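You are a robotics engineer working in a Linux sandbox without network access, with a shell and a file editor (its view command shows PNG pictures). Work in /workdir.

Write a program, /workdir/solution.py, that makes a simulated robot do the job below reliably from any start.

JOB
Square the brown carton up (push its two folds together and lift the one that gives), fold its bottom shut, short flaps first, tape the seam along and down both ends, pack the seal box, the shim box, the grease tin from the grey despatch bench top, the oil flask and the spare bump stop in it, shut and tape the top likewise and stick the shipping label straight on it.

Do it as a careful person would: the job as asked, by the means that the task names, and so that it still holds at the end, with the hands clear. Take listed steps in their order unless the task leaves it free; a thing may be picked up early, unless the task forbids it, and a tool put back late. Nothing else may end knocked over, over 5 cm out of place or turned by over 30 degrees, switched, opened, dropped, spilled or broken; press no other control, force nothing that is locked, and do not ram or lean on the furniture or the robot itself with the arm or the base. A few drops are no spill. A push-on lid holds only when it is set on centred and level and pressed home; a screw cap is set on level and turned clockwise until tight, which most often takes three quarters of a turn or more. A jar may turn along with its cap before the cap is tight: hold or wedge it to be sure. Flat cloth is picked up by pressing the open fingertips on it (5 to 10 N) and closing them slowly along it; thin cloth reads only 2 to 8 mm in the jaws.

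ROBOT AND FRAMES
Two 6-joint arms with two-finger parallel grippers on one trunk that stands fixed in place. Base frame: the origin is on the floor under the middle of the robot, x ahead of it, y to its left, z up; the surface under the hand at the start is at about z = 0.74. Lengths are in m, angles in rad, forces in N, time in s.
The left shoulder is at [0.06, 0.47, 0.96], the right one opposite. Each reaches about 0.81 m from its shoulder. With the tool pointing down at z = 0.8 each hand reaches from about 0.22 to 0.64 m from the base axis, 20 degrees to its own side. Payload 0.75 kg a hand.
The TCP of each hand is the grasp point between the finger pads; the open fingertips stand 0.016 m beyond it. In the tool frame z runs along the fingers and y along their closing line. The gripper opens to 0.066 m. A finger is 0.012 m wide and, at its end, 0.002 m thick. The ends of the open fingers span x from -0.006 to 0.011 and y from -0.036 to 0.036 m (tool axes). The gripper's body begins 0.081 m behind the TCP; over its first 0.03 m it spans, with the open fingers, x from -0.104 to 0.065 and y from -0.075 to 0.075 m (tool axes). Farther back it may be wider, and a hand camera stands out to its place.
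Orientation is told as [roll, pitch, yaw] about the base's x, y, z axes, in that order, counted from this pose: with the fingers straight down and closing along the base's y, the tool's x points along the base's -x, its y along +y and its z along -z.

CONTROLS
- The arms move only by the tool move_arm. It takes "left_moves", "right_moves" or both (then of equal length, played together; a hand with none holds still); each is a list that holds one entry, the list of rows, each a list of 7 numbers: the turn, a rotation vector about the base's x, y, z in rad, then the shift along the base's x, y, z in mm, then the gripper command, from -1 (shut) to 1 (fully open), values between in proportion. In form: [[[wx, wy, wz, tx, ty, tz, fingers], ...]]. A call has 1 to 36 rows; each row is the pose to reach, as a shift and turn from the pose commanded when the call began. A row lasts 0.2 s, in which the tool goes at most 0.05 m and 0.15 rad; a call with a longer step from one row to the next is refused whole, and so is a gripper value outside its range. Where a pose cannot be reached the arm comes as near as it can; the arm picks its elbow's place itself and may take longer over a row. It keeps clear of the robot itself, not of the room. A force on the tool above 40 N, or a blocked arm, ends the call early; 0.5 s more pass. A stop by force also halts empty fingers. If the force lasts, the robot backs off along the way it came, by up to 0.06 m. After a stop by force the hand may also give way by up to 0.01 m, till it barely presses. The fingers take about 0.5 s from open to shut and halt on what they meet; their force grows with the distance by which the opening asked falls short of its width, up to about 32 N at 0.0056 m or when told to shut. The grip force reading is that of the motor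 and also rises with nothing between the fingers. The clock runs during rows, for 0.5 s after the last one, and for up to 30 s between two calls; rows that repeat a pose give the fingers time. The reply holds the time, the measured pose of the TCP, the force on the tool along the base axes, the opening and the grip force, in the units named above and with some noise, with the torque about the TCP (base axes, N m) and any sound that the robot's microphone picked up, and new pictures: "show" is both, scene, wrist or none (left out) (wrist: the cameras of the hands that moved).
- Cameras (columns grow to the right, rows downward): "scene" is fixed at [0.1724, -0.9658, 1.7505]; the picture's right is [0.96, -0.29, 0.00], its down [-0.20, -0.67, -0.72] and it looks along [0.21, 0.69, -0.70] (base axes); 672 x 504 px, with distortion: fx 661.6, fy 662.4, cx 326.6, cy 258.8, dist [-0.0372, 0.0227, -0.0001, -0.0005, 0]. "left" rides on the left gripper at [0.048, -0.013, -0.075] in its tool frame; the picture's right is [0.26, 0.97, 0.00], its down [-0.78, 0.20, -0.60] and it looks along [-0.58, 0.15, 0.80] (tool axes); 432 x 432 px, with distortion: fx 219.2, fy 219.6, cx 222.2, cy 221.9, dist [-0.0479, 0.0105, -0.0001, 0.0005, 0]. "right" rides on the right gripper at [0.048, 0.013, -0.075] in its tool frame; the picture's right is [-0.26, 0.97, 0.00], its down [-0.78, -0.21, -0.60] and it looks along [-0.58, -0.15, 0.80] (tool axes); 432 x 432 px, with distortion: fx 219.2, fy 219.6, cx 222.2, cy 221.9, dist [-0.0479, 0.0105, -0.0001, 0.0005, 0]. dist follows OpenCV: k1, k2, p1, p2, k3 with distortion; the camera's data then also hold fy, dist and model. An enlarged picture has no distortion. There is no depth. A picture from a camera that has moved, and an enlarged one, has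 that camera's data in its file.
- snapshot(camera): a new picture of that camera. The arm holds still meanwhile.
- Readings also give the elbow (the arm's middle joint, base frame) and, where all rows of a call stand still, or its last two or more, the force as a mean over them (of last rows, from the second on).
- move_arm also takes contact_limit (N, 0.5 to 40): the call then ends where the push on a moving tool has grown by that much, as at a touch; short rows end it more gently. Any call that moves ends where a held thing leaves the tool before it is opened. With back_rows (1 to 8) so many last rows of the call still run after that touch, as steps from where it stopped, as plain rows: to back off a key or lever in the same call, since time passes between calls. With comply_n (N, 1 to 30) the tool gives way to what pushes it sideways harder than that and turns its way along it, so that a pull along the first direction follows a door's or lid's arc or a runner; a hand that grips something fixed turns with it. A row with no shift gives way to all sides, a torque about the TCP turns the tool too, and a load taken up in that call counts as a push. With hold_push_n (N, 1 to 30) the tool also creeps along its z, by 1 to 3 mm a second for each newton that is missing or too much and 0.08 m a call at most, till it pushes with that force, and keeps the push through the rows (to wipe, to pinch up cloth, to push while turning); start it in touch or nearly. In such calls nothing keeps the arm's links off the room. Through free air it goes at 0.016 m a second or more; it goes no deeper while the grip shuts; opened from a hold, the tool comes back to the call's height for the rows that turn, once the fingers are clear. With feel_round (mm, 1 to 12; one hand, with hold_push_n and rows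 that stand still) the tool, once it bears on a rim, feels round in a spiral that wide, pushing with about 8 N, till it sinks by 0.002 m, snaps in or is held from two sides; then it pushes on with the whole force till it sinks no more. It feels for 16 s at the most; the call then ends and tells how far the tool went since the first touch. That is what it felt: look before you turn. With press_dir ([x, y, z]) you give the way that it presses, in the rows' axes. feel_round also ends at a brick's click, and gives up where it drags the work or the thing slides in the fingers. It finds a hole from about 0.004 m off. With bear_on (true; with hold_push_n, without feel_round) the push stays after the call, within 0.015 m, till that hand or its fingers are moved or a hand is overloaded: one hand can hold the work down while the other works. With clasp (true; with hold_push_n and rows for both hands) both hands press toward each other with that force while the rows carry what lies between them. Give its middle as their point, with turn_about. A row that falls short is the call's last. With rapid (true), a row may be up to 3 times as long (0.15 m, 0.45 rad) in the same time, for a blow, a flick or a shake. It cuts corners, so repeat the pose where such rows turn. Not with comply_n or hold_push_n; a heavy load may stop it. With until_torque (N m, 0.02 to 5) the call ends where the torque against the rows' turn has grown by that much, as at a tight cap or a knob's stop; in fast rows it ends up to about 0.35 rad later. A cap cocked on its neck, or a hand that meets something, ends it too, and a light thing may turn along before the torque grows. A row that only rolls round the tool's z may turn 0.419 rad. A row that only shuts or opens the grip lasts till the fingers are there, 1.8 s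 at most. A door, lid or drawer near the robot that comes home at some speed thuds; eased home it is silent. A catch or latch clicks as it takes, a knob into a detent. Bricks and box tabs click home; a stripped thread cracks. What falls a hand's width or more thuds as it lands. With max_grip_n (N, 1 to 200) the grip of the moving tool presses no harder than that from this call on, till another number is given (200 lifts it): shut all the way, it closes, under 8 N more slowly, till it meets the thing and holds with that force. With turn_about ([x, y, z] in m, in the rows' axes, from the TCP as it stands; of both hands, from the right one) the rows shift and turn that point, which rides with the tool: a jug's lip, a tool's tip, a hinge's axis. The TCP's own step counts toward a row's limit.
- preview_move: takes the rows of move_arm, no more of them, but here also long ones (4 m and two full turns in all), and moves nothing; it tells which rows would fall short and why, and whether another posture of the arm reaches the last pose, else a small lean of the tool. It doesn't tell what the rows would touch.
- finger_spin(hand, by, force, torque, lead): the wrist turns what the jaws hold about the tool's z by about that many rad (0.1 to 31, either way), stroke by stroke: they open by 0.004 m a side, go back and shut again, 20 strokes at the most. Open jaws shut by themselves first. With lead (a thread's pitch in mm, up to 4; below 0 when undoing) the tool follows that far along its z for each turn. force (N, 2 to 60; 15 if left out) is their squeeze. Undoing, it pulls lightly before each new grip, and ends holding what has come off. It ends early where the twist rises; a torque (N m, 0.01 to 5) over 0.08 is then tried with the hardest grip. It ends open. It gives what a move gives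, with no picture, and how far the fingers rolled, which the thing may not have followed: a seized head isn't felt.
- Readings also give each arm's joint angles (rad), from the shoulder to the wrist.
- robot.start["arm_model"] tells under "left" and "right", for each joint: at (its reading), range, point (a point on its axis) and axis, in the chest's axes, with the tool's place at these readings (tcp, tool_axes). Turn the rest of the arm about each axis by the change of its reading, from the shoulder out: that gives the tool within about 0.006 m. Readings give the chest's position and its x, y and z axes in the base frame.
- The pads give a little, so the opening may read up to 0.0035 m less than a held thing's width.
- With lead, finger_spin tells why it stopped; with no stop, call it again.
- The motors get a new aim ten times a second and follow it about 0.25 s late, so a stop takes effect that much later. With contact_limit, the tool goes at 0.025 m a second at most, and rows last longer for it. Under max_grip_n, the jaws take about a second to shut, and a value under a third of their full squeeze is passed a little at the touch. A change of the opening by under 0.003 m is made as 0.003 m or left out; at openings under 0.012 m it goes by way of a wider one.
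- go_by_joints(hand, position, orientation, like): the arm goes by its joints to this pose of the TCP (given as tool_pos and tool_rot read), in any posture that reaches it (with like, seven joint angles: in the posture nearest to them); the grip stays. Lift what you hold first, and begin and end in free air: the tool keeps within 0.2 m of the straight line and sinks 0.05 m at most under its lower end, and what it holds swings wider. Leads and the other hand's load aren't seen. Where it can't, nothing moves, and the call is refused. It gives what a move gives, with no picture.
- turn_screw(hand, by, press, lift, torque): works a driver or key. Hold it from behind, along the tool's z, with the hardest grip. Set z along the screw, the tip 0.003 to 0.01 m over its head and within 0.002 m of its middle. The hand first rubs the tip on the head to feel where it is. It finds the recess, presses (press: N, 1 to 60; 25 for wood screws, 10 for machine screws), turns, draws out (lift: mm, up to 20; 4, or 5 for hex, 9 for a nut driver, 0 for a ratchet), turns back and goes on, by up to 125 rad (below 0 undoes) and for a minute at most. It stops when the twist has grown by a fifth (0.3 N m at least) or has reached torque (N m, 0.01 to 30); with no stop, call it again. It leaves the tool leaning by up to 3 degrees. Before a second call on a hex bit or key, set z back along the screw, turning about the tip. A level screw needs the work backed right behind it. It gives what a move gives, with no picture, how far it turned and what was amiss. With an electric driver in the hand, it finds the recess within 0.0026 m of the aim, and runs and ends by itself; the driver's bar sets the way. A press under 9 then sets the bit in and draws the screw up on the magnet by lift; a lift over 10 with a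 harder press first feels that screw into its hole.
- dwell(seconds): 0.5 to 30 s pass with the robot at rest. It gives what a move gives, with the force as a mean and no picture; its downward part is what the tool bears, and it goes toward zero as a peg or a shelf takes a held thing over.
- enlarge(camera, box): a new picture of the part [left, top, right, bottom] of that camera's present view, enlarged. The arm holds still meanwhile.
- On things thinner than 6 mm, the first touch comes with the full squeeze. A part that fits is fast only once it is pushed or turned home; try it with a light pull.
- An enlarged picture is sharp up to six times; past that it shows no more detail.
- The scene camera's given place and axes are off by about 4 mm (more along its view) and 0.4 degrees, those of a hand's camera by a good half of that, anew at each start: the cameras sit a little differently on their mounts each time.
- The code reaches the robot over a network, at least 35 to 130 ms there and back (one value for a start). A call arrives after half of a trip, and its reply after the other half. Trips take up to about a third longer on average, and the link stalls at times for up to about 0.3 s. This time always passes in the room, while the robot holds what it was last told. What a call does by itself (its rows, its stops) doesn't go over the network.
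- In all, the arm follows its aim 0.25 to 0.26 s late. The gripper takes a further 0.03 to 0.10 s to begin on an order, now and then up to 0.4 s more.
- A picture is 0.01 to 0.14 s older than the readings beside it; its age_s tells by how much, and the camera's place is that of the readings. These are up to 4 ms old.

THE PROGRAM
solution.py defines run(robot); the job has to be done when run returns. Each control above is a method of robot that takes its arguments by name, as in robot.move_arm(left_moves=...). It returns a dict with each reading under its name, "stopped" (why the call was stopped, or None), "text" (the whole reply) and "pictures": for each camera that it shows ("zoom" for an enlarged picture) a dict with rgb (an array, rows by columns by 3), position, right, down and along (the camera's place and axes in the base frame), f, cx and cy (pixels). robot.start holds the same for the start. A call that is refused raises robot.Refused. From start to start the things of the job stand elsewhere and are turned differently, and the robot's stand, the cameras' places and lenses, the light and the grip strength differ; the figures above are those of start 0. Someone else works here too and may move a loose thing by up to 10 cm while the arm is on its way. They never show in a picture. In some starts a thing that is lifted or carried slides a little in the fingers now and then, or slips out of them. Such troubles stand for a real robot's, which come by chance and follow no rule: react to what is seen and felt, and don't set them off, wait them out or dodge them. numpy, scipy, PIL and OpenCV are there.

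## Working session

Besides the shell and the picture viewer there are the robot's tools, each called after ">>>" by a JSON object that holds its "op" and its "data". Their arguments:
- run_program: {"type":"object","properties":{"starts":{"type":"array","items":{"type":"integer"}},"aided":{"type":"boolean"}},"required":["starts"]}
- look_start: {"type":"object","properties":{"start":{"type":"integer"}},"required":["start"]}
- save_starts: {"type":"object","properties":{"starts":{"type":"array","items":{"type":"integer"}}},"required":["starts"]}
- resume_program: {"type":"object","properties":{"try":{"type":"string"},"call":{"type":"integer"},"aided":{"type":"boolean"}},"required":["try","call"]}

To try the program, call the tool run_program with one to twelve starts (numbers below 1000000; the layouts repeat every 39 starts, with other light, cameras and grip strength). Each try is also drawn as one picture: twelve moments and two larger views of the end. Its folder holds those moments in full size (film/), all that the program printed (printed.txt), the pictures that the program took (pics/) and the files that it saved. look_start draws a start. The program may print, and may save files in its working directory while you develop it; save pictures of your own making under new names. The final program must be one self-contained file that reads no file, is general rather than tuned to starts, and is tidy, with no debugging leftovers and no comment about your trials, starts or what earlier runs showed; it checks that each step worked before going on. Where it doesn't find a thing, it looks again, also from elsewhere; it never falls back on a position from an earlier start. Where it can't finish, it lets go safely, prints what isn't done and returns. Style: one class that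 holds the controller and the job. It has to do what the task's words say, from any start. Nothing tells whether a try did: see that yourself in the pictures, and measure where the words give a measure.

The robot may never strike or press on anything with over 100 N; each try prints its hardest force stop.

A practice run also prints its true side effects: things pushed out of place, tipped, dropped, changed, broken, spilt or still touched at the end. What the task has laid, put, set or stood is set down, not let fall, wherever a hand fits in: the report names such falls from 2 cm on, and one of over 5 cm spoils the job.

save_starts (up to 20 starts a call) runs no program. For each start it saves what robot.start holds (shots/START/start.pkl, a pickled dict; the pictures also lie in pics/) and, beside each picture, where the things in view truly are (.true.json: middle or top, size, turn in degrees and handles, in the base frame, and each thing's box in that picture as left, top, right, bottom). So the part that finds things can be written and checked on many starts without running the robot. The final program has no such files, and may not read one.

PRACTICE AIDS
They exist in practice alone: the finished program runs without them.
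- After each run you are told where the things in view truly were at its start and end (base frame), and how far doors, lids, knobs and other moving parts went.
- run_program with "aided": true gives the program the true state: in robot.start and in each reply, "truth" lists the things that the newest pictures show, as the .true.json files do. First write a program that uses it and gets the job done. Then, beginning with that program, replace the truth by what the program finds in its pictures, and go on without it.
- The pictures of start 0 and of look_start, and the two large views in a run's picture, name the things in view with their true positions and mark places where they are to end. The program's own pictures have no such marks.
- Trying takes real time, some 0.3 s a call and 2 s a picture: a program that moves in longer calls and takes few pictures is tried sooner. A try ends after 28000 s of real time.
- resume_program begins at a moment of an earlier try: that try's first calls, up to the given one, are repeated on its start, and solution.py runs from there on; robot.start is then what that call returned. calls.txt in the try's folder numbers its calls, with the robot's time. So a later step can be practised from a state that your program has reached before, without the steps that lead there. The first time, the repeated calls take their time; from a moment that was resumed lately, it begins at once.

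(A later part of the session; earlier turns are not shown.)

```bash
cd /workdir; cat src/a_geom.py src/a_poses.py
```

```text
from itertools import islice, product

import cv2
import numpy as np
from scipy.ndimage import map_coordinates
from scipy.spatial.transform import Rotation

X, Y, Z = np.eye(3)
DEG = np.pi / 180
CUBE = np.array(list(np.ndindex(2, 2, 2))) * 2.0 - 1
TABLE = 0.74
SIDE = {"left": 1, "right": -1}
CAMERAS = ("left", "right", "scene")
OTHER = {"left": "right", "right": "left"}
RAMP = 0.006 * np.arange(15)
JOINT_LOW = np.array([-3.05, -1.815, 0.035, -3.05, 0.2, -3.05])
JOINT_HIGH = np.array([3.05, 1.22, 3.106, 3.05, 2.199, 3.05])
STIFFNESS = np.array([50, 250, 260, 75, 250, 8.6])
TOOL_DOWN = np.diag([-1.0, 1.0, -1.0])
FINGERTIP = np.array([0.0025, 0.0, 0.016])
FINGER_EDGES = np.array([[0.0104, 0.0412, 0.004], [0.0086, 0.0332, 0.016], [-0.0017, 0.0332, 0.016], [-0.0038, 0.0332, 0.004]])
FINGER_BALLS = [(0.001, 0.011, 0.005), (0.004, -0.004, 0.01), (0.007, -0.024, 0.016), (0.011, -0.048, 0.022)]

# Carton: inner length and width, card thickness, and for the long and the short sides the
# crease's distance from the walls' middle and the flap's length.
LENGTH, WIDTH, CARD = 0.24, 0.17, 0.0035
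CREASE, FLAP, SLOT = (0.051, 0.047), (0.085, 0.086), 0.004
ON_FLAPS, ON_END = CREASE[0] + FLAP[0], CREASE[0] + CARD
OPEN, SHUT = np.zeros(4), np.full(4, np.pi / 2)
LABEL_Y = 0.038

# Each item's place in the carton, and the hand's lean and tilt (degrees) that let it in between the flaps.
SLOTS = {"seal box": (-0.035, -0.04, 0, -24), "shim box": (-0.083, 0.013, -24, 8), "grease tin": (0.08, 0.012, 38, 8),
         "oil flask": (0.0, 0.04, 9, 24), "spare bump stop": (0.034, -0.04, 21, -26)}

# The tape gun in its own frame (x along the handle, z along the roll's axle): its roller, and balls that cover it.
ROLLER = np.array([0.1415, -0.05, 0.029])
GUN_BALLS = np.array([[0.036, 0.01, 0.029, 0.056], [*ROLLER, 0.028], [0.1, -0.03, 0.029, 0.03], [-0.14, -0.0165, 0.029, 0.02]])

# Ranges of hue and saturation, and the least brightness against the bench.
COLOURS = {"card": ((24, 42), (0.2, 0.52), 0.15), "tape": ((20, 35.5), (0.53, 0.84), 0.3),
           "orange": ((13, 28), (0.5, 2), 0.3), "red": ((-14, 11), (0.22, 2), 0.4), "green": ((120, 165), (0.17, 2), 0.25),
           "blue": ((208, 236), (0.2, 2), 0.6), "grey": ((-99, 399), (-1, 0.14), 0.66)}

# Patterns of things seen from above. A part is a colour map, a weight, a shape and the holes in that shape;
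# a shape is a disc (x, y, radius) or a rectangle (x, y, half length, half width).
BLANK = [("card", 1, (0, 0, 0.205, 0.136)), ("card", -0.7, (0, 0, 0.245, 0.176), (0, 0, 0.205, 0.136))]
BOARD = [("light", 4, (0.006, 0, 0.006, 0.21)), ("light", -3, (-0.006, 0, 0.006, 0.21)), ("grey", 2, (-0.006, 0, 0.006, 0.21)),
         ("light", 1, (0.04, 0, 0.04, 0.21))]


def striped_box(colour, length, width):
    box, stripe = (0, 0, length, width), (0, 0.74 * width, length, 0.26 * width)
    white, around = (0, -0.26 * width, length, 0.74 * width), (0, -0.26 * width - 0.004, length + 0.006, 0.74 * width + 0.002)
    return [(colour, 1, stripe), (colour, -1, (0, 0.74 * width, length + 0.008, 0.26 * width + 0.008), stripe),
            ("light", 0.7, white), ("light", -0.7, around, box), (colour, -1, around)]


# Things on the bench: half length, half width, height and pattern.
THINGS = {
    "seal box": (0.0375, 0.025, 0.032, striped_box("blue", 0.0375, 0.025)),
    "shim box": (0.0275, 0.02, 0.022, striped_box("red", 0.0275, 0.02)),
    "grease tin": (0.0255, 0.0255, 0.026, [("green", 1.4, (0, 0, 0.0255), (0, 0, 0.019)), ("green", -0.6, (0, 0, 0.011)),
                                           ("green", -0.7, (0, 0, 0.031), (0, 0, 0.0255))]),
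    "oil flask": (0.047, 0.022, 0.03, [("blue", 1, (-0.011, 0, 0.036, 0.022), (-0.011, 0, 0.029, 0.015)),
                                       ("blue", -0.5, (-0.011, 0, 0.028, 0.014)), ("dark", 0.3, (0.04, 0, 0.006, 0.009)),
                                       ("blue", -0.5, (-0.011, 0, 0.042, 0.028), (-0.011, 0, 0.036, 0.022))]),
    "spare bump stop": (0.022, 0.022, 0.04, [("orange", 1, (0, 0, 0.019), (0, 0, 0.007)), ("orange", -0.6, (0, 0, 0.03), (0, 0, 0.022)),
                                             ("light", -0.1, (0, 0, 0.006)), ("light", 0.1, (0, 0, 0.018), (0, 0, 0.007)),
                                             ("dark", 0.3, (0, 0, 0.006)), ("dark", -0.3, (0, 0, 0.018), (0, 0, 0.007))]),
    "label": (0.057, 0.038, 0.075, [("light", 1.3, (0, 0, 0.057, 0.038), (0, 0, 0.05, 0.031)),
                                    ("light", -1.3, (0, 0, 0.064, 0.045), (0, 0, 0.057, 0.038)),
                                    ("dark", 0.4, (0.025, 0, 0.056, 0.058), (0, 0, 0.06, 0.04))]),
    "tape gun": (0.1535, 0.0625, 0.05, [("red", 0.5, (0.036, 0.01, 0.037)), ("red", -0.4, (0.036, 0.01, 0.05), (0.036, 0.01, 0.038)),
                                        ("red", 0.7, (-0.089, -0.0165, 0.064, 0.0105)),
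                                        ("red", -0.7, (-0.093, -0.0165, 0.068, 0.018), (-0.089, -0.0165, 0.064, 0.0105))]),
}


class Trouble(Exception):
    """A step of the job cannot be finished."""


# ---------------------------------------------------------------- geometry


def rot(vector):
    return cv2.Rodrigues(np.asarray(vector, float))[0]


def rotvec(matrix):
    return Rotation.from_matrix(matrix[:3, :3]).as_rotvec()


def unit(vector):
    return np.asarray(vector, float) / np.linalg.norm(vector)


def wrap(angle, period=2 * np.pi):
    return (angle + period / 2) % period - period / 2


def heading(angle):
    return np.array([np.cos(angle), np.sin(angle), 0.0])


def bearing(vector):
    return np.arctan2(vector[1], vector[0])


def pose(position=(0, 0, 0), axes=np.eye(3)):
    result = np.eye(4)
    result[:3, :3], result[:3, 3] = axes, position
    return result


def inverse(frame):
    return pose(-frame[:3, :3].T @ frame[:3, 3], frame[:3, :3].T)


def apply(frame, points):
    return np.asarray(points, float) @ frame[:3, :3].T + frame[:3, 3]


def shifted(frame, step):
    return pose(step) @ frame


def turned(frame, vector, about):
    return pose(about - rot(vector) @ about, rot(vector)) @ frame


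def nudged(frame, change):
    """The frame shifted by change[:3] and turned in its place by change[3:]."""
    return pose(frame[:3, 3] + change[:3], rot(change[3:]) @ frame[:3, :3])


def difference(start, end):
    return np.r_[end[:3, 3] - start[:3, 3], rotvec(end[:3, :3] @ start[:3, :3].T)]


def blend(start, end, share):
    return nudged(start, difference(start, end) * share)


def axes(z, x):
    """Axes with z as given and x as near as can be to the given one."""
    z = unit(z)
    x = unit(x - z * np.dot(x, z))
    return np.c_[x, np.cross(z, x), z]


def tip_pose(point, z, x):
    """Tool pose with the middle between the fingertips at point."""
    return pose(point, axes(z, x)) @ pose(-FINGERTIP)


def slope(towards, angle):
    """Direction that runs along towards and dips by angle."""
    return np.cos(angle) * unit(towards) - np.sin(angle) * Z


# ---------------------------------------------------------------- arms


def shoulder(hand):
    return np.array([0.06, 0.47 * SIDE[hand], 0.96])


def chain(hand, joints):
    """Tool pose, elbow and wrist for the six joint angles."""
    turn = -SIDE[hand] * Z
    upper = rot(turn * joints[0]) @ rot(Y * joints[1])
    fore = upper @ rot(Y * joints[2])
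    tool = fore @ rot(turn * joints[3]) @ rot(Y * joints[4]) @ rot(turn * joints[5])
    elbow = shoulder(hand) + upper @ [0.06, 0, 0.3]
    wrist = elbow + 0.3 * fore[:, 2]
    return pose(wrist + 0.2 * tool[:, 2], tool), elbow, wrist


def forward(hand, joints):
    return chain(hand, joints)[0]


def lag(hand, joints, way):
    """How far the soft joints trail their command, by weight and by friction, when turning that way."""

    def height(angles):
        tool, elbow, wrist = chain(hand, angles)
        return 0.3 * elbow[2] + 0.3 * wrist[2] + 0.4 * tool[2, 3]

    weight = np.array([height(joints + step) - height(joints) for step in 1e-4 * np.eye(6)]) / 1e-4
    friction = np.abs(weight) * [0, 0.029, 0.022, 0.02, 0, 0] + [0.0022, 0.0028, 0.003, 0.002, 0.004, 0.002]
    return weight * [0, 0.052, 0.037, 0.1, 0.04, 0] + way * friction


def joints_for(hand, frame, near=np.zeros(6)):
    """Joint angles for a tool pose that follow on from near, and their margin (below 0: out of reach).

    The wrist is always bent the same way, so that it never has to pass through straight.
    """
    sign = -SIDE[hand]
    wrist = frame[:3, 3] - 0.2 * frame[:3, 2] - shoulder(hand)
    upper, crook, reach = np.hypot(0.06, 0.3), np.arctan2(0.06, 0.3), np.linalg.norm(wrist)
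    bend = np.arccos(np.clip((reach**2 - upper**2 - 0.09) / (0.6 * upper), -1, 1))
    lean = np.arctan2(np.hypot(*wrist[:2]), wrist[2]) - np.arctan2(0.3 * np.sin(bend), upper + 0.3 * np.cos(bend))
    rest = (rot(Z * bearing(wrist)) @ rot(Y * (lean + bend))).T @ frame[:3, :3]
    joints = np.array([sign * bearing(wrist), lean - crook, bend + crook, sign * bearing(rest[:, 2]),
                       np.arccos(np.clip(rest[2, 2], -1, 1)), sign * bearing(rest[2] * [-1, 1, 0])])
    joints[[3, 5]] = near[[3, 5]] + wrap(joints[[3, 5]] - near[[3, 5]])
    return joints, min((joints - JOINT_LOW).min(), (JOINT_HIGH - joints).min(), 10 * (0.603 - reach))


def pressed(hand, frame, force, point=FINGERTIP):
    """The pose to aim at so that the soft arm, held up at frame, pushes with this force at a point of the tool."""
    joints = joints_for(hand, frame)[0]
    levers = [apply(forward(hand, joints + step), point) - apply(frame, point) for step in 1e-4 * np.eye(6)]
    return forward(hand, joints + np.array(levers) @ force / 1e-4 / STIFFNESS)


def leaned(hand, frame, reach=0.59):
    """The pose, leaned about its TCP towards the shoulder as far as the arm's length asks."""
    for _ in range(45):
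        if np.linalg.norm(apply(frame, -0.2 * Z) - shoulder(hand)) <= reach:
            break
        frame = nudged(frame, np.r_[0, 0, 0, 2 * DEG * unit(np.cross(shoulder(hand) - frame[:3, 3], frame[:3, 2]))])
    return frame


def room(hand, frames):
    """The arm's least margin on a way through these poses."""
    joints, least = joints_for(hand, frames[0])
    for start, end in zip(frames, frames[1:]):
        for share in (0.25, 0.5, 0.75, 1):
            joints, margin = joints_for(hand, blend(start, end, share), joints)
            least = min(least, margin)
    return least


def arm_balls(hand, joints, opening=0.066, load=()):
    """Middles and radii of balls that cover the fingers, what they hold, the hand and the forearm."""
    tool, elbow, wrist = chain(hand, joints)
    balls = [*load, [0.052, 0, -0.08, 0.022], [-0.095, 0, -0.113, 0.028], [-0.055, 0, -0.113, 0.028],
             [-0.012, 0, -0.115, 0.034], [0, 0, -0.17, 0.034], [0, 0, -0.21, 0.042]]
    for y in (-1, 1):
        balls += [[0.0025, y * (opening / 2 + out), z, radius] for out, z, radius in FINGER_BALLS]
        balls += [[0, y * 0.062, -0.082, 0.02], [0, y * 0.025, -0.082, 0.02]]
    balls = np.array(balls)
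    return np.r_[apply(tool, balls[:, :3]), np.linspace(wrist, elbow, 7)[1:]], np.r_[balls[:, 3], [0.045] * 6]


def block_gap(block, points):
    """Distances of points from a block (its frame and half sizes), below 0 inside it."""
    beyond = np.abs(apply(inverse(block[0]), points)) - block[1]
    return np.linalg.norm(np.maximum(beyond, 0), axis=-1) + np.minimum(beyond.max(axis=-1), 0)


def board(foot, half_width):
    """The block behind the face of the leaflet's board, which leans back from its foot."""
    return foot @ pose(axes=rot(Y * 36 * DEG)) @ pose([0.15, 0, 0.165]), [0.15, half_width, 0.165]


# ---------------------------------------------------------------- carton


def carton_panels(frame, corner=np.pi / 2, flaps=np.zeros(8)):
    """Middles, axes and half sizes of the four walls, the four upper and the four lower flaps.

    The frame lies in the middle of the walls, x along the long ones and z along the creases between
    them. Each group runs -y, +x, +y, -x. Corner is the angle between the walls, 0 when flat.
    """
    across = np.array([np.cos(corner), np.sin(corner), 0.0])
    middles, turns, halves = np.zeros((12, 3)), np.zeros((12, 3, 3)), np.zeros((12, 3))
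    for i in range(4):
        sign, short = (1 if i < 2 else -1), i % 2
        along, size = (sign * across, WIDTH) if short else (sign * X, LENGTH)
        foot = sign * X * LENGTH / 2 if short else -sign * across * WIDTH / 2
        out = np.array([along[1], -along[0], 0.0])
        middles[i], turns[i], halves[i] = foot + out * CARD / 2, [along, Z, out], [size / 2, CREASE[short], CARD / 2]
        for k, up in ((4 + i, Z), (8 + i, -Z)):
            cos, sin = np.cos(flaps[k - 4]), np.sin(flaps[k - 4])
            run, face = cos * up - sin * out, cos * out + sin * up
            middles[k] = foot + up * CREASE[short] + run * FLAP[short] / 2 + face * CARD / 2
            turns[k], halves[k] = [along, run, face], [size / 2 - SLOT, FLAP[short] / 2, CARD / 2]
    return apply(frame, middles), turns @ frame[:3, :3].T, halves


def lying(fold, corner):
    """The carton's frame when it lies on a long wall whose left fold is at this frame on the bench."""
    return fold @ pose([(LENGTH + WIDTH * np.cos(corner)) / 2, 0, CARD + WIDTH / 2 * np.sin(corner)], np.c_[X, Z, -Y])


def standing(x, y, turn, height):
    return pose([x, y, TABLE + height], rot(Z * turn))


def corners(boxes):
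    middles, turns, halves = boxes
    return middles[:, None] + (CUBE * halves[:, None]) @ turns


def grounded(frame, corner, flaps):
    """The carton's frame, raised or lowered until the carton rests on the bench."""
    return shifted(frame, (TABLE - corners(carton_panels(frame, corner, flaps))[..., 2].min()) * Z)


def carton_block(frame, corner, flaps):
    points = corners(carton_panels(np.eye(4), corner, flaps)).reshape(-1, 3)
    return frame @ pose((points.max(axis=0) + points.min(axis=0)) / 2), np.ptp(points, axis=0) / 2


def carton_points(frame, corner=np.pi / 2, flaps=np.zeros(8)):
    """Points spread over all the carton's panels."""
    middles, turns, halves = carton_panels(frame, corner, flaps)
    spots = np.array([[x, y, 0] for x in np.linspace(-1, 1, 7) for y in (-1, 0, 1)])
    return (middles[:, None] + (spots * halves[:, None]) @ turns).reshape(-1, 3)


def thing_block(name, place):
    """The block that a thing takes up; the label's block is that of its feeder."""
    length, width, height, _ = THINGS[name]
    if name == "label":
        return place @ pose([0.0135, 0, height / 2]), np.array([0.072, 0.062, height / 2])
    return place @ pose(height / 2 * Z), np.array([length, width, height / 2])


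def thing_balls(name):
    """Balls that cover a thing, in its own frame."""
    length, width, height, _ = THINGS[name]
    return GUN_BALLS if name == "tape gun" else [[x * (length - width), 0, height / 2, 1.3 * width] for x in (-1, 1)]


def slid(frame, change):
    """The frame shifted over the bench by change[:2] and turned about the upright by change[2]."""
    return nudged(frame, np.r_[change[:2], 0, 0, 0, change[2]])
# ---------------------------------------------------------------- poses of the hands at work


def at_left_fold(fold, x, z, dip):
    """The left fingertips on the bench as a stop for the flat carton's left fold."""
    return fold @ tip_pose([x - 0.006 * np.sin(dip), 0, z + 0.006 * np.cos(dip)], slope(X, dip), X)


def at_right_fold(fold, corner, push, lift=0.0):
    """The right fingertips against the right fold, which has risen with the walls."""
    spot = [LENGTH + WIDTH * np.cos(corner) - push + 0.0044, 0, WIDTH * np.sin(corner) + lift + 0.0041]
    return fold @ tip_pose(spot, slope(-X, 47 * DEG), -Z)


def hooked(fold, corner, push=0.0, lift=0.0):
    """The right hand with one finger on either side of the risen fold."""
    dip = 68 * DEG
    spot = np.array([LENGTH + WIDTH * np.cos(corner) - 0.066 / np.sin(dip) - push, 0, 2 * CARD + WIDTH * np.sin(corner) + lift])
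    return fold @ tip_pose(spot + 0.033 * np.array([np.sin(dip), 0, -np.cos(dip)]), slope(-X, dip), -Y)


def on_blank(hand, fold, x, z):
    """An open hand on top of the flat carton."""
    return fold @ tip_pose([x, 0, 0.013 + z], slope([SIDE[hand], 0.6, 0], 68 * DEG), -Z)


def at_end_wall(hand, carton, spot, tilt, gap=0.0, roll=1):
    """Open fingertips on the hand's own end wall, in line with a spot inside the carton."""
    reach = LENGTH / 2 + CARD + gap + 0.006 * abs(np.sin(tilt))
    return carton @ tip_pose(spot - SIDE[hand] * reach * X, slope(SIDE[hand] * X, tilt), -roll * Z)


def standing_up(tube):
    """The way of the lying carton onto its far flaps, and the spot to hold it by."""
    way = [tube]
    for angle in np.linspace(0, np.pi / 2, 7):
        frame = tube @ pose(axes=rot(-X * angle))
        frame[2, 3] = TABLE + (WIDTH / 2 + CARD) * np.cos(angle) + ON_FLAPS * np.sin(angle)
        way.append(shifted(frame, 0.02 * Z))
    return way + [frame], np.array([0, 0.028, 0.02])


def sliding(start, end):
    """The way of the standing carton over the bench to another place, and the spot to hold it by."""
    return [blend(start, end, share) for share in np.linspace(0, 1, 7)], 0.028 * Z


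def turning_over(start, end):
    """The way of the carton from its open flaps onto its shut end, rolling in the air, and the spot to hold it by."""
    middle = standing(end[0, 3], start[1, 3], -90 * DEG, 0.19)
    way = [start] + [blend(shifted(start, 0.02 * Z), middle, share) for share in (0, 0.25, 0.5, 0.75)]
    way += [middle @ pose(axes=rot(-X * roll * DEG)) for roll in range(0, 181, 18)]
    end = end @ pose(axes=rot(X * np.pi))
    return way + [blend(way[-1], shifted(end, 0.015 * Z), share) for share in (0.33, 0.67, 1)] + [end], -0.02 * Z


def on_flap(side, angle, radius, lean, press=0.0):
    """A spot on the outer face of an upper flap (0 to 3), and a tool's z and x there."""
    out, short = heading((side - 1) * np.pi / 2), side % 2
    z, x = -np.sin(lean) * out - np.cos(lean) * Z, np.sin(lean) * Z - np.cos(lean) * out
    run, face = np.cos(angle) * Z - np.sin(angle) * out, np.cos(angle) * out + np.sin(angle) * Z
    crease = out * (LENGTH if short else WIDTH) / 2 + Z * CREASE[short]
    return crease + radius * run + face * (CARD + 0.006 * abs(x @ face) - press), z, x


def on_short_flap(hand, carton, degrees, press=0.0):
    """The shut hand on its short flap, tilted so that its rail slips in between the long flaps."""
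    radius, lean = np.interp(degrees, [100, 150], [0.058, 0.066]), np.interp(degrees, [105, 150], [18, 0]) * DEG
    spot, z, x = on_flap(2 + SIDE[hand], degrees * DEG, radius, lean, press)
    tilt = rot(X * 25 * DEG)
    return carton @ tip_pose(spot + 0.035 * Y, tilt @ z, tilt @ x)


def on_long_flap(hand, carton, degrees, press=0.0):
    """The shut right hand on its long flap; the open left hand on its own, and at last astride the seam."""
    angle = degrees * DEG
    if hand == "right":
        spot, z, _ = on_flap(0, angle, 0.056, 12 * DEG, press + 0.004 * np.cos(angle))
        return carton @ tip_pose(spot + 0.015 * X, rot(Y * 25 * DEG) @ z, -X)
    roll = rot(-X * np.interp(degrees, [0, 55, 90], [5, 25, 0]) * DEG)
    spot = on_flap(2, angle, 0.054, 0, press)[0] - 0.006 * np.cos(angle) * np.array([0, np.cos(angle), np.sin(angle)])
    return carton @ pose(spot - 0.015 * X - 0.033 * roll[:, 1], roll @ axes(slope(X, 42 * DEG), -Z)) @ pose(-FINGERTIP)


def beside_seam(carton, press):
    """The left hand on the shut carton, clear of the tape gun's track."""
    return carton @ tip_pose([-0.03, 0.064, ON_END + 0.003 - press], slope(-Y, 55 * DEG), -Y)


def gun_frame(carton, x, z, dip):
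    """The tape gun in the seam's plane with its roller at x, z of the carton, pointing along the seam and dipping."""
    return carton @ pose([x, 0, z], axes(-Y, slope(X, dip * DEG))) @ pose(-ROLLER)


def gun_grasp(lean, x=-0.042, z=0.025):
    """The tool across the handle, in the tape gun's frame."""
    return pose([x, -0.0165, z], axes(slope(X, (90 - lean) * DEG), X))


def hand_axes(lean, tilt):
    """A tool that points down, leans back about its closing line and tilts sideways (degrees)."""
    return rot(X * tilt * DEG) @ axes(slope(X, (90 - lean) * DEG), -X)


def in_slot(carton, name, held=None):
    """The tool pose that sets an item, held at that frame of the tool, down at its place in the carton."""
    x, y, lean, tilt = SLOTS[name]
    turn, half = hand_axes(lean, tilt), np.array(THINGS[name][:3]) * [1, 1, 0.5]
    held = pose(FINGERTIP, hand_axes(lean, 0).T) @ pose(-half[2] * Z) if held is None else held
    points = apply(held, CUBE * half + half[2] * Z) @ turn.T
    return carton @ pose([x - points[:, 0].mean(), y - turn[1] @ FINGERTIP, 0.003 - CREASE[1] - points[:, 2].min()], turn)


def at_label(label, back=0.0, up=0.0):
    """The left hand with a finger under and one over the edge of the label that overhangs its feeder."""
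    return label @ tip_pose([-0.045 - back, 0, 0.075 + up], slope(X, 20 * DEG), Y)


def laying_label(carton, x, z):
    return carton @ tip_pose([x, LABEL_Y, ON_END + z], slope(X, 25 * DEG), Y)


def dabbing(carton, x, y, z):
    """The shut right hand over a spot of the label."""
    return carton @ tip_pose([x, LABEL_Y + y, ON_END + z], slope([-0.3, 1, 0], 65 * DEG), X)
```

```bash
cd /workdir; cat src/b_vision.py src/c_motion.py
```

```text
# ---------------------------------------------------------------- pictures


def arm_foot(hand, errors):
    return shifted(turned(np.eye(4), errors[6:9], shoulder(hand)), errors[9:12])


def true_pose(hand, errors, joints):
    """True tool pose for joint readings. Errors: six joint offsets, the arm's turn and shift, its camera's."""
    return arm_foot(hand, errors) @ forward(hand, joints + errors[:6])


def camera_pose(picture):
    left, _, right = np.linalg.svd(np.array([picture["right"], picture["down"], picture["along"]], float).T)
    return pose(picture["position"], left @ right)


def straighten(picture):
    """The picture's lens matrix and its colours, free of distortion."""
    lens = np.array([[picture["f"], 0, picture["cx"]], [0, picture["f"], picture["cy"]], [0, 0, 1]])
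    rgb = picture["rgb"]
    if "dist" in picture:
        real = lens + np.diag([0, picture["fy"] - picture["f"], 0])
        rgb = cv2.undistort(rgb, real, np.array(picture["dist"], float), None, lens)
    return lens, cv2.GaussianBlur(rgb.astype(np.float32), (0, 0), 0.7)


def bench_colour(view, eye, rgb):
    """The colour of the grey bench in this view, or None if too little of it shows."""
    pixels = np.round(project(view, eye, level_grid((0.25, -0.75), (0.53, 0.35), 0.006, TABLE).reshape(-1, 3)))
    columns, rows = pixels[((pixels >= 0) & (pixels < rgb.shape[1::-1])).all(axis=1)].astype(int).T
    colours = rgb[rows, columns]
    colours = colours[(colours.min(axis=1) > np.maximum(0.75 * colours.max(axis=1), 60)) & (colours[:, 2] > 0.95 * colours[:, 0])]
    if len(colours) < 200:
        return None
    return np.median(colours[colours[:, 1] > 0.7 * np.percentile(colours[:, 1], 80)], axis=0)


def band(value, low, high, soft):
    return np.clip(np.minimum(value - low, high - value) / soft + 0.5, 0, 1)


def colour_maps(rgb):
    """A map of each colour that matters, from a picture in which the bench is 1, 1, 1."""
    hue, saturation, value = np.moveaxis(cv2.cvtColor(rgb, cv2.COLOR_RGB2HSV), 2, 0)
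    hue = (hue + 60) % 360 - 60
    maps = {name: band(hue, *hues, 5) * band(saturation, *saturations, 0.1) * band(value, dark, 9, 0.15)
            for name, (hues, saturations, dark) in COLOURS.items()}
    return dict(maps, value=value, warmth=rgb[..., 0] - rgb[..., 2], dark=band(value, -1, 0.6, 0.3),
                light=np.log(np.clip(cv2.morphologyEx(rgb.min(axis=2), cv2.MORPH_CLOSE, np.ones((5, 5))), 0.7, 1.5)))


def level_grid(low, high, step, height):
    """Points on a level plane; rows run along x and columns along y."""
    return np.stack(np.meshgrid(*[np.arange(a, b, step) for a, b in zip(low, high)], [height], indexing="ij"), -1)[:, :, 0]


def project(view, eye, points):
    local = (np.asarray(points, float) - eye[:3, 3]) @ eye[:3, :3]
    return local[..., :2] / np.maximum(local[..., 2:], 1e-3) * view["lens"][0, 0] + view["lens"][:2, 2]


def sample(image, pixels):
    return map_coordinates(image, [pixels[..., 1], pixels[..., 0]], order=1)


def silhouette(view, eye, boxes):
    mask = np.zeros(view["value"].shape, np.uint8)
    for pixels in project(view, eye, corners(boxes)):
        hull = cv2.convexHull(np.round(np.clip(pixels, -9000, 9000) * 16).astype(np.int32))
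        cv2.fillConvexPoly(mask, hull, 1, shift=4)
    return mask


def box_points(boxes, which, spots):
    middles, turns, halves = boxes
    return middles[which] + np.einsum("ni,nij->nj", spots * halves[which], turns[which])


def outline(view, eye, boxes):
    """Points on the boxes' edges that lie on their common outline: boxes, spots, pixels and normals."""
    which, spots, runs = [], [], []
    for k, half in enumerate(boxes[2]):
        for axis in np.nonzero(half > 0.004)[0]:
            steps = (np.arange(int(half[axis] / 0.005) + 1) + 0.5) / (int(half[axis] / 0.005) + 1) * 2 - 1
            for corner in CUBE[CUBE[:, axis] > 0]:
                spots.append(np.where(np.arange(3) == axis, steps[:, None], corner))
                which += [k] * len(steps)
                runs += [boxes[1][k, axis]] * len(steps)
    which, spots, runs = np.array(which), np.concatenate(spots), np.array(runs)
    points = box_points(boxes, which, spots)
    pixels = project(view, eye, points)
    normals = (project(view, eye, points + 1e-3 * runs) - pixels)[:, ::-1] * [1, -1]
    normals /= np.linalg.norm(normals, axis=1)[:, None] + 1e-9
    beyond = np.einsum("nci,ni->nc", project(view, eye, corners(boxes))[which] - pixels[:, None], normals)
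    normals *= -np.sign(beyond.mean(axis=1))[:, None]
    keep = (np.minimum(beyond.max(axis=1), -beyond.min(axis=1)) < 0.01) & ((points - eye[:3, 3]) @ eye[:3, 2] > 0.03)
    mask = silhouette(view, eye, boxes).astype(np.float32)
    for off in (2, 4):
        keep &= sample(mask, pixels + off * normals) < 0.3
    keep &= sample(view["known"], pixels) > 0.99
    return which[keep], spots[keep], pixels[keep], normals[keep]


def warm_edges(view, pixels, normals, reach):
    """How far along each normal, within reach, a warm colour ends; NaN where it does not."""
    steps = np.arange(-reach - 3, reach + 3.1, 0.5)
    line = pixels[:, None] + normals[:, None] * steps[:, None]
    warmth, known = sample(view["warmth"], line), sample(view["known"], line) > 0.99
    fall = warmth[:, 4:-8] - warmth[:, 8:-4]
    fall *= known[:, :-12] & known[:, 12:] & (warmth[:, :-12] > 0.1) & (warmth[:, 12:] < 0.5 * warmth[:, :-12])
    weighted = fall / np.maximum(warmth[:, :-12], 0.2) / (1 + 0.7 * (steps[6:-6] / reach) ** 2)
    best = np.clip(weighted.argmax(axis=1), 1, fall.shape[1] - 2)
    before, peak, after = (fall[np.arange(len(best)), best + k] for k in (-1, 0, 1))
    offset = steps[6:-6][best] + np.clip(0.25 * (before - after) / np.minimum(before - 2 * peak + after, -1e-6), -1, 1)
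    return np.where((peak > 0.04) & (before > 0) & (after > 0), offset, np.nan)


def fit_outline(views, scene, spread, reaches, start=None):
    """Fits a warm coloured thing's outline to views. scene(x) gives its boxes and the cameras' poses.

    Returns x, whose parts lie about 0 by spread, and the share of the visible outline that fits.
    """
    x, spread = np.zeros(len(spread)) if start is None else np.array(start, float), np.array(spread, float)
    for reach in reaches:
        (boxes, eyes), edges, count = scene(x), [], 0
        for view, eye in zip(views, eyes):
            which, spots, pixels, normals = outline(view, eye, boxes)
            scale = view["lens"][0, 0] / np.linalg.norm(boxes[0].mean(axis=0) - eye[:3, 3])
            offsets = warm_edges(view, pixels, normals, max(2.0, round(reach * scale)))
            found = np.isfinite(offsets)
            edges.append((which[found], spots[found], (pixels + normals * offsets[:, None])[found], normals[found], scale))
            count += len(found)

        def misfit(guess):
            boxes, eyes = scene(guess)
            return np.concatenate([((project(view, eye, box_points(boxes, which, spots)) - pixels) * normals).sum(axis=1) / scale
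                                   for view, eye, (which, spots, pixels, normals, scale) in zip(views, eyes, edges)])

        for _ in range(3):
            gaps = misfit(x)
            slopes = np.array([misfit(x + step) - gaps for step in np.diag(1e-3 * spread)]).T / 1e-3
            weights = 1 / (1 + (4 * gaps / reach) ** 2) / (0.6 * reach) ** 2
            normal = slopes.T @ (weights[:, None] * slopes) + np.eye(len(x))
            x -= spread * np.linalg.solve(normal, slopes.T @ (weights * gaps) + x / spread)
    return x, np.sum(np.abs(misfit(x)) < 0.002) / max(count, 20)


def search(score, spread, rounds=7, count=60):
    """Seeks the best scoring x near 0 by ever narrower random draws."""
    chance, x, spread = np.random.default_rng(0), np.zeros(len(spread)), np.array(spread, float)
    for _ in range(rounds):
        draws = np.r_[[x], x + spread * chance.normal(size=(count, len(x)))]
        best = draws[np.argsort([-score(draw) for draw in draws])[:count // 6]]
        x, spread = best.mean(axis=0), 0.3 * spread + 0.7 * best.std(axis=0)
    return x


def camera_shift(views):
    """How far a hand's camera sits from its given place, judged by the open fingertips in its views."""
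    value, mount = np.median([view["value"] for view in views], axis=0), np.mean([view["mount"] for view in views], axis=0)
    offsets = np.array([-4, -2, -1, 1, 2, 4])

    def contrast(shift):
        total = 0
        for side in (-1, 1):
            ends = project(views[0], shifted(mount, shift), FINGER_EDGES * [1, side, 1])
            for start, end in zip(ends, ends[1:]):
                across = offsets[:, None, None] * side * unit((end - start)[::-1] * [-1, 1])
                total += np.sum(sample(value, np.linspace(start, end, 12)[1:-1] + across).T / offsets)
        return total

    return search(contrast, [0.003] * 3, rounds=10)


def from_above(views, eyes, names, height, low, high, step):
    """The views' mean of each named map on a level plane, the plane's points and how well each is seen."""
    grid = level_grid(low, high, step, height)
    sums, total = np.zeros((len(names), *grid.shape[:2]), np.float32), np.zeros(grid.shape[:2], np.float32)
    for view, eye in zip(views, eyes):
        pixels = project(view, eye, grid).astype(np.float32)
        distance = np.linalg.norm(grid - eye[:3, 3], axis=2)
        weight = cv2.remap(view["known"], pixels, None, cv2.INTER_LINEAR) * ((eye[2, 3] - height) / distance) ** 4
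        weight *= np.minimum(view["lens"][0, 0] / distance / 1000, 1.5) ** 2
        sums += [weight * cv2.remap(view[name], pixels, None, cv2.INTER_LINEAR) for name in names]
        total += weight
    return dict(zip(names, sums / (total + 1e-4))), grid, total


def patch(shape, points):
    """Which points lie in a disc or a rectangle."""
    local = points - shape[:2]
    return np.linalg.norm(local, axis=-1) < shape[2] if len(shape) == 3 else (np.abs(local) < shape[2:]).all(axis=-1)


def match(maps, grid, pattern, angles):
    """The best place for a pattern in maps from above: its score and its frame."""
    step = grid[1, 0, 0] - grid[0, 0, 0]
    size = max(np.linalg.norm(shape[:2]) + np.linalg.norm(shape[2:]) for _, _, shape, *_ in pattern)
    line = step * np.arange(-int(size / step), int(size / step) + 1)
    best = -np.inf, None
    for angle in angles:
        points = np.stack(np.meshgrid(line, line, indexing="ij"), -1) @ rot(Z * angle)[:2, :2]
        kernels = {}
        for name, weight, shape, *holes in pattern:
            part = patch(np.array(shape), points) & ~np.any([patch(np.array(hole), points) for hole in holes], axis=0)
            kernels[name] = kernels.get(name, 0) + weight * part / part.sum()
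        score = sum(cv2.filter2D(maps[name], -1, kernel, borderType=cv2.BORDER_REPLICATE) for name, kernel in kernels.items())
        if score.max() > best[0]:
            best = score.max(), pose(grid[np.unravel_index(score.argmax(), score.shape)], rot(Z * angle))
    return best
class Packer:
    """Moves the two arms, looks through the cameras and does the job."""

    def __init__(self, robot):
        self.robot = robot
        self.state = dict(robot.start)
        self.errors = {camera: np.zeros(18) for camera in CAMERAS}
        self.way = {hand: np.zeros(6) for hand in SIDE}
        self.grip = {hand: 1.0 for hand in SIDE}
        self.goal = {hand: self.tool(hand) for hand in SIDE}
        self.aim, self.command, self.places, self.held = {}, {}, {}, {}
        self.blocks = {"bench": (pose([0.7, 0, 0.37]), [0.48, 2, 0.37]), "stand": (pose([-0.2, 0, 0.415]), [0.383, 0.61, 0.415]),
                       "board": board(pose([0.53, -0.15, TABLE]), 0.45), "unseen": (pose([0.45, -0.2, TABLE]), [0.3, 0.7, 0.085])}
        self.blocks.update({hand + " shoulder": (pose(shoulder(hand) - 0.04 * Z), [0.055, 0.055, 0.09]) for hand in SIDE})
        self.rest_free(SIDE)
        self.mount = {hand: inverse(self.reading(hand)) @ camera_pose(robot.start["pictures"][hand]) for hand in SIDE}
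        self.grey = {camera: np.float32([140, 145, 155]) for camera in CAMERAS}

    # ------------------------------------------------------------ readings

    def call(self, name, **arguments):
        reply = getattr(self.robot, name)(**arguments)
        self.state.update(reply)
        return reply

    def reading(self, hand):
        turn = Rotation.from_euler("xyz", self.state[hand + "_tool_rot"]).as_matrix()
        return pose(self.state[hand + "_tool_pos"], turn @ TOOL_DOWN)

    def joints(self, hand):
        return joints_for(hand, self.reading(hand))[0]

    def tool(self, hand):
        """Where the tool truly is."""
        return true_pose(hand, self.errors[hand], self.joints(hand))

    def solve(self, hand, frame, near):
        """Joint readings at which the tool is truly at frame."""
        errors = self.errors[hand]
        joints, margin = joints_for(hand, inverse(arm_foot(hand, errors)) @ frame, near)
        if margin < -0.1:
            raise Trouble(f"the {hand} arm cannot reach {frame[:3, 3].round(2)}")
        return joints - errors[:6]

    # ------------------------------------------------------------ moving

    def rest_free(self, hands):
        """These hands touch nothing, so their readings tell where their commands lie."""
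        for hand in hands:
            self.aim[hand] = self.joints(hand)
            self.command[hand] = forward(hand, self.aim[hand] + lag(hand, self.aim[hand], self.way[hand]))

    def play(self, rows, grip, **options):
        """Sends the arms through rows of joint angles."""
        self.grip.update(grip or {})
        for first in range(0, len(next(iter(rows.values()))), 36):
            moves = {}
            for hand in rows:
                start, steps = self.command[hand], []
                for joints in rows[hand][first:first + 36]:
                    self.way[hand] = np.clip(self.way[hand] + (joints - self.aim[hand]) / 0.002, -1, 1)
                    step = difference(self.command[hand], forward(hand, joints + lag(hand, joints, self.way[hand])))
                    step /= max(1, np.linalg.norm(step[:3]) / 0.049, np.linalg.norm(step[3:]) / 0.148)
                    self.aim[hand], self.command[hand] = joints, nudged(self.command[hand], step)
                    step = difference(start, self.command[hand])
                    steps.append(np.r_[step[3:], 1000 * step[:3], self.grip[hand]].tolist())
                moves[hand + "_moves"] = [steps]
            reply = self.call("move_arm", **moves, **options)
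            if reply["stopped"]:
                for hand in SIDE:
                    self.aim[hand], self.command[hand] = self.joints(hand), self.reading(hand)
                    self.goal[hand] = self.tool(hand)
                raise Trouble(f"a move was stopped ({reply['stopped']})")
            self.rest_free([hand for hand in rows if f"{hand} hand out of reach" in reply["text"]])

    def move(self, speed=0.15, spin=0.6, grip=None, rest=1, free=(), options=None, **paths):
        """Takes each named hand along straight lines through its pose or poses, both in step.

        The hands in free touch nothing at the end.
        """
        paths = {hand: list(np.reshape(path, (-1, 4, 4))) for hand, path in paths.items()}
        legs = max([1] + [len(path) for path in paths.values()])
        for hand in grip or {}:
            paths.setdefault(hand, [self.goal[hand]] * legs)
        times, routes, rows = np.full(legs, 1e-3), {}, {}
        for hand, path in paths.items():
            routes[hand] = [true_pose(hand, self.errors[hand], self.aim[hand])] + path
            steps = np.array([difference(a, b) for a, b in zip(routes[hand], path)])
            times = np.max([times, np.linalg.norm(steps[:, :3], axis=1) / speed,
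                            np.linalg.norm(steps[:, 3:], axis=1) / spin], axis=0)
        clock = np.linspace(0, times.sum(), int(times.sum() / 0.2) + 2)[1:]
        marks = np.r_[np.interp(clock, np.r_[0, np.cumsum(times)], np.arange(legs + 1)), [legs] * rest]
        for hand, route in routes.items():
            joints, rows[hand] = self.aim[hand], []
            for mark in marks:
                leg = min(int(mark), legs - 1)
                joints = self.solve(hand, blend(route[leg], route[leg + 1], mark - leg), joints)
                rows[hand].append(joints)
        self.goal.update({hand: path[-1] for hand, path in paths.items()})
        self.play(rows, grip, **(options or {}))
        self.rest_free(free)

    def swing(self, grip=None, **targets):
        """Takes each named hand through free air by its joints to its pose."""
        ends, count = {}, 1
        self.goal.update(targets)
        for hand, frame in targets.items():
            start, end = self.aim[hand], self.solve(hand, frame, np.zeros(6))
            way = [forward(hand, joints) for joints in np.linspace(start, end, 11)]
            steps = np.array([difference(a, b) for a, b in zip(way, way[1:])])
            count = max(count, 10 * np.linalg.norm(steps[:, :3], axis=1).max() / 0.045,
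                        10 * np.linalg.norm(steps[:, 3:], axis=1).max() / 0.14, np.abs(end - start).max() / 0.2)
            ends[hand] = start, end
        rows = {hand: [*np.linspace(start, end, int(count) + 2)[1:], end] for hand, (start, end) in ends.items()}
        self.play(rows, grip)
        self.rest_free(targets)

    def balls(self, hand, joints):
        """Middles and radii of balls that cover an arm and what it holds."""
        load = []
        if hand in self.held:
            name, frame = self.held[hand]
            load = [[*apply(frame, ball[:3]), ball[3]] for ball in thing_balls(name)]
        middles, radii = arm_balls(hand, joints + self.errors[hand][:6], 0.033 * (self.grip[hand] + 1), load)
        return apply(arm_foot(hand, self.errors[hand]), middles), radii

    def clearance(self, hand, joints, other):
        """The gap between an arm and anything known on the bench or the other arm, at these joint angles of both."""
        middles, radii = self.balls(hand, joints)
        others, sizes = self.balls(OTHER[hand], other)
        gaps = np.linalg.norm(middles[:, None] - others, axis=2).T - sizes[:, None] - 0.02
        return (np.vstack([gaps] + [block_gap(block, middles) for block in self.blocks.values()]) - radii).min()

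    def travel(self, grip=None, margin=0.025, **targets):
        """Takes each named hand straight up, over whatever lies between, and straight down to its pose."""
        starts, ends = {}, {}
        ways = {hand: np.linspace(self.aim[hand], self.solve(hand, targets[hand], np.zeros(6)) if hand in targets else self.aim[hand], 15)
                for hand in SIDE}
        for hand, target in targets.items():
            best = None
            for up, down in sorted(np.ndindex(6, 6), key=sum):
                start = leaned(hand, shifted(self.goal[hand], 0.05 * up * Z)) if up else self.goal[hand]
                end = leaned(hand, shifted(target, 0.05 * down * Z)) if down else target
                if min(room(hand, [self.goal[hand], start]) if up else 0, room(hand, [end, target])) < -0.05:
                    continue
                way = np.linspace(self.solve(hand, start, self.aim[hand]), self.solve(hand, end, np.zeros(6)), 15)
                gaps = np.array([self.clearance(hand, *both) for both in zip(way, ways[OTHER[hand]])])
                short = (np.minimum(margin, np.minimum(gaps[0] + RAMP, gaps[-1] + RAMP[::-1])) - gaps).max()
                if best is None or short < best[0]:
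                    best = short, start, end, way
                if short <= 0:
                    break
            if best is None or best[0] > margin:
                raise Trouble(f"the {hand} hand has no free way to {target[:3, 3].round(2)}")
            _, starts[hand], ends[hand], ways[hand] = best
        if any(starts[hand] is not self.goal[hand] for hand in targets):
            self.move(free=targets, speed=0.2, rest=0, **starts)
        self.swing(grip, **ends)
        if any(ends[hand] is not targets[hand] for hand in targets):
            self.move(free=targets, **targets)

    def settle(self, *hands):
        """Brings hands that touch nothing exactly to their goals."""
        for _ in range(2):
            off = [hand for hand in hands if np.linalg.norm((self.tool(hand) - self.goal[hand])[:3, 3]) > 0.002]
            if off:
                self.move(free=off, **{hand: self.goal[hand] for hand in off})

    def back_off(self, hand, distance):
        return self.goal[hand] @ pose(-distance * Z)

    def raised(self, hand, height):
        return leaned(hand, shifted(self.goal[hand], height * Z))

    def span(self):
        """The distance between the two hands' fingertips."""
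        return np.linalg.norm(apply(self.tool("left"), FINGERTIP) - apply(self.tool("right"), FINGERTIP))

    def opening(self, hand):
        return self.state[hand + "_opening"]
```

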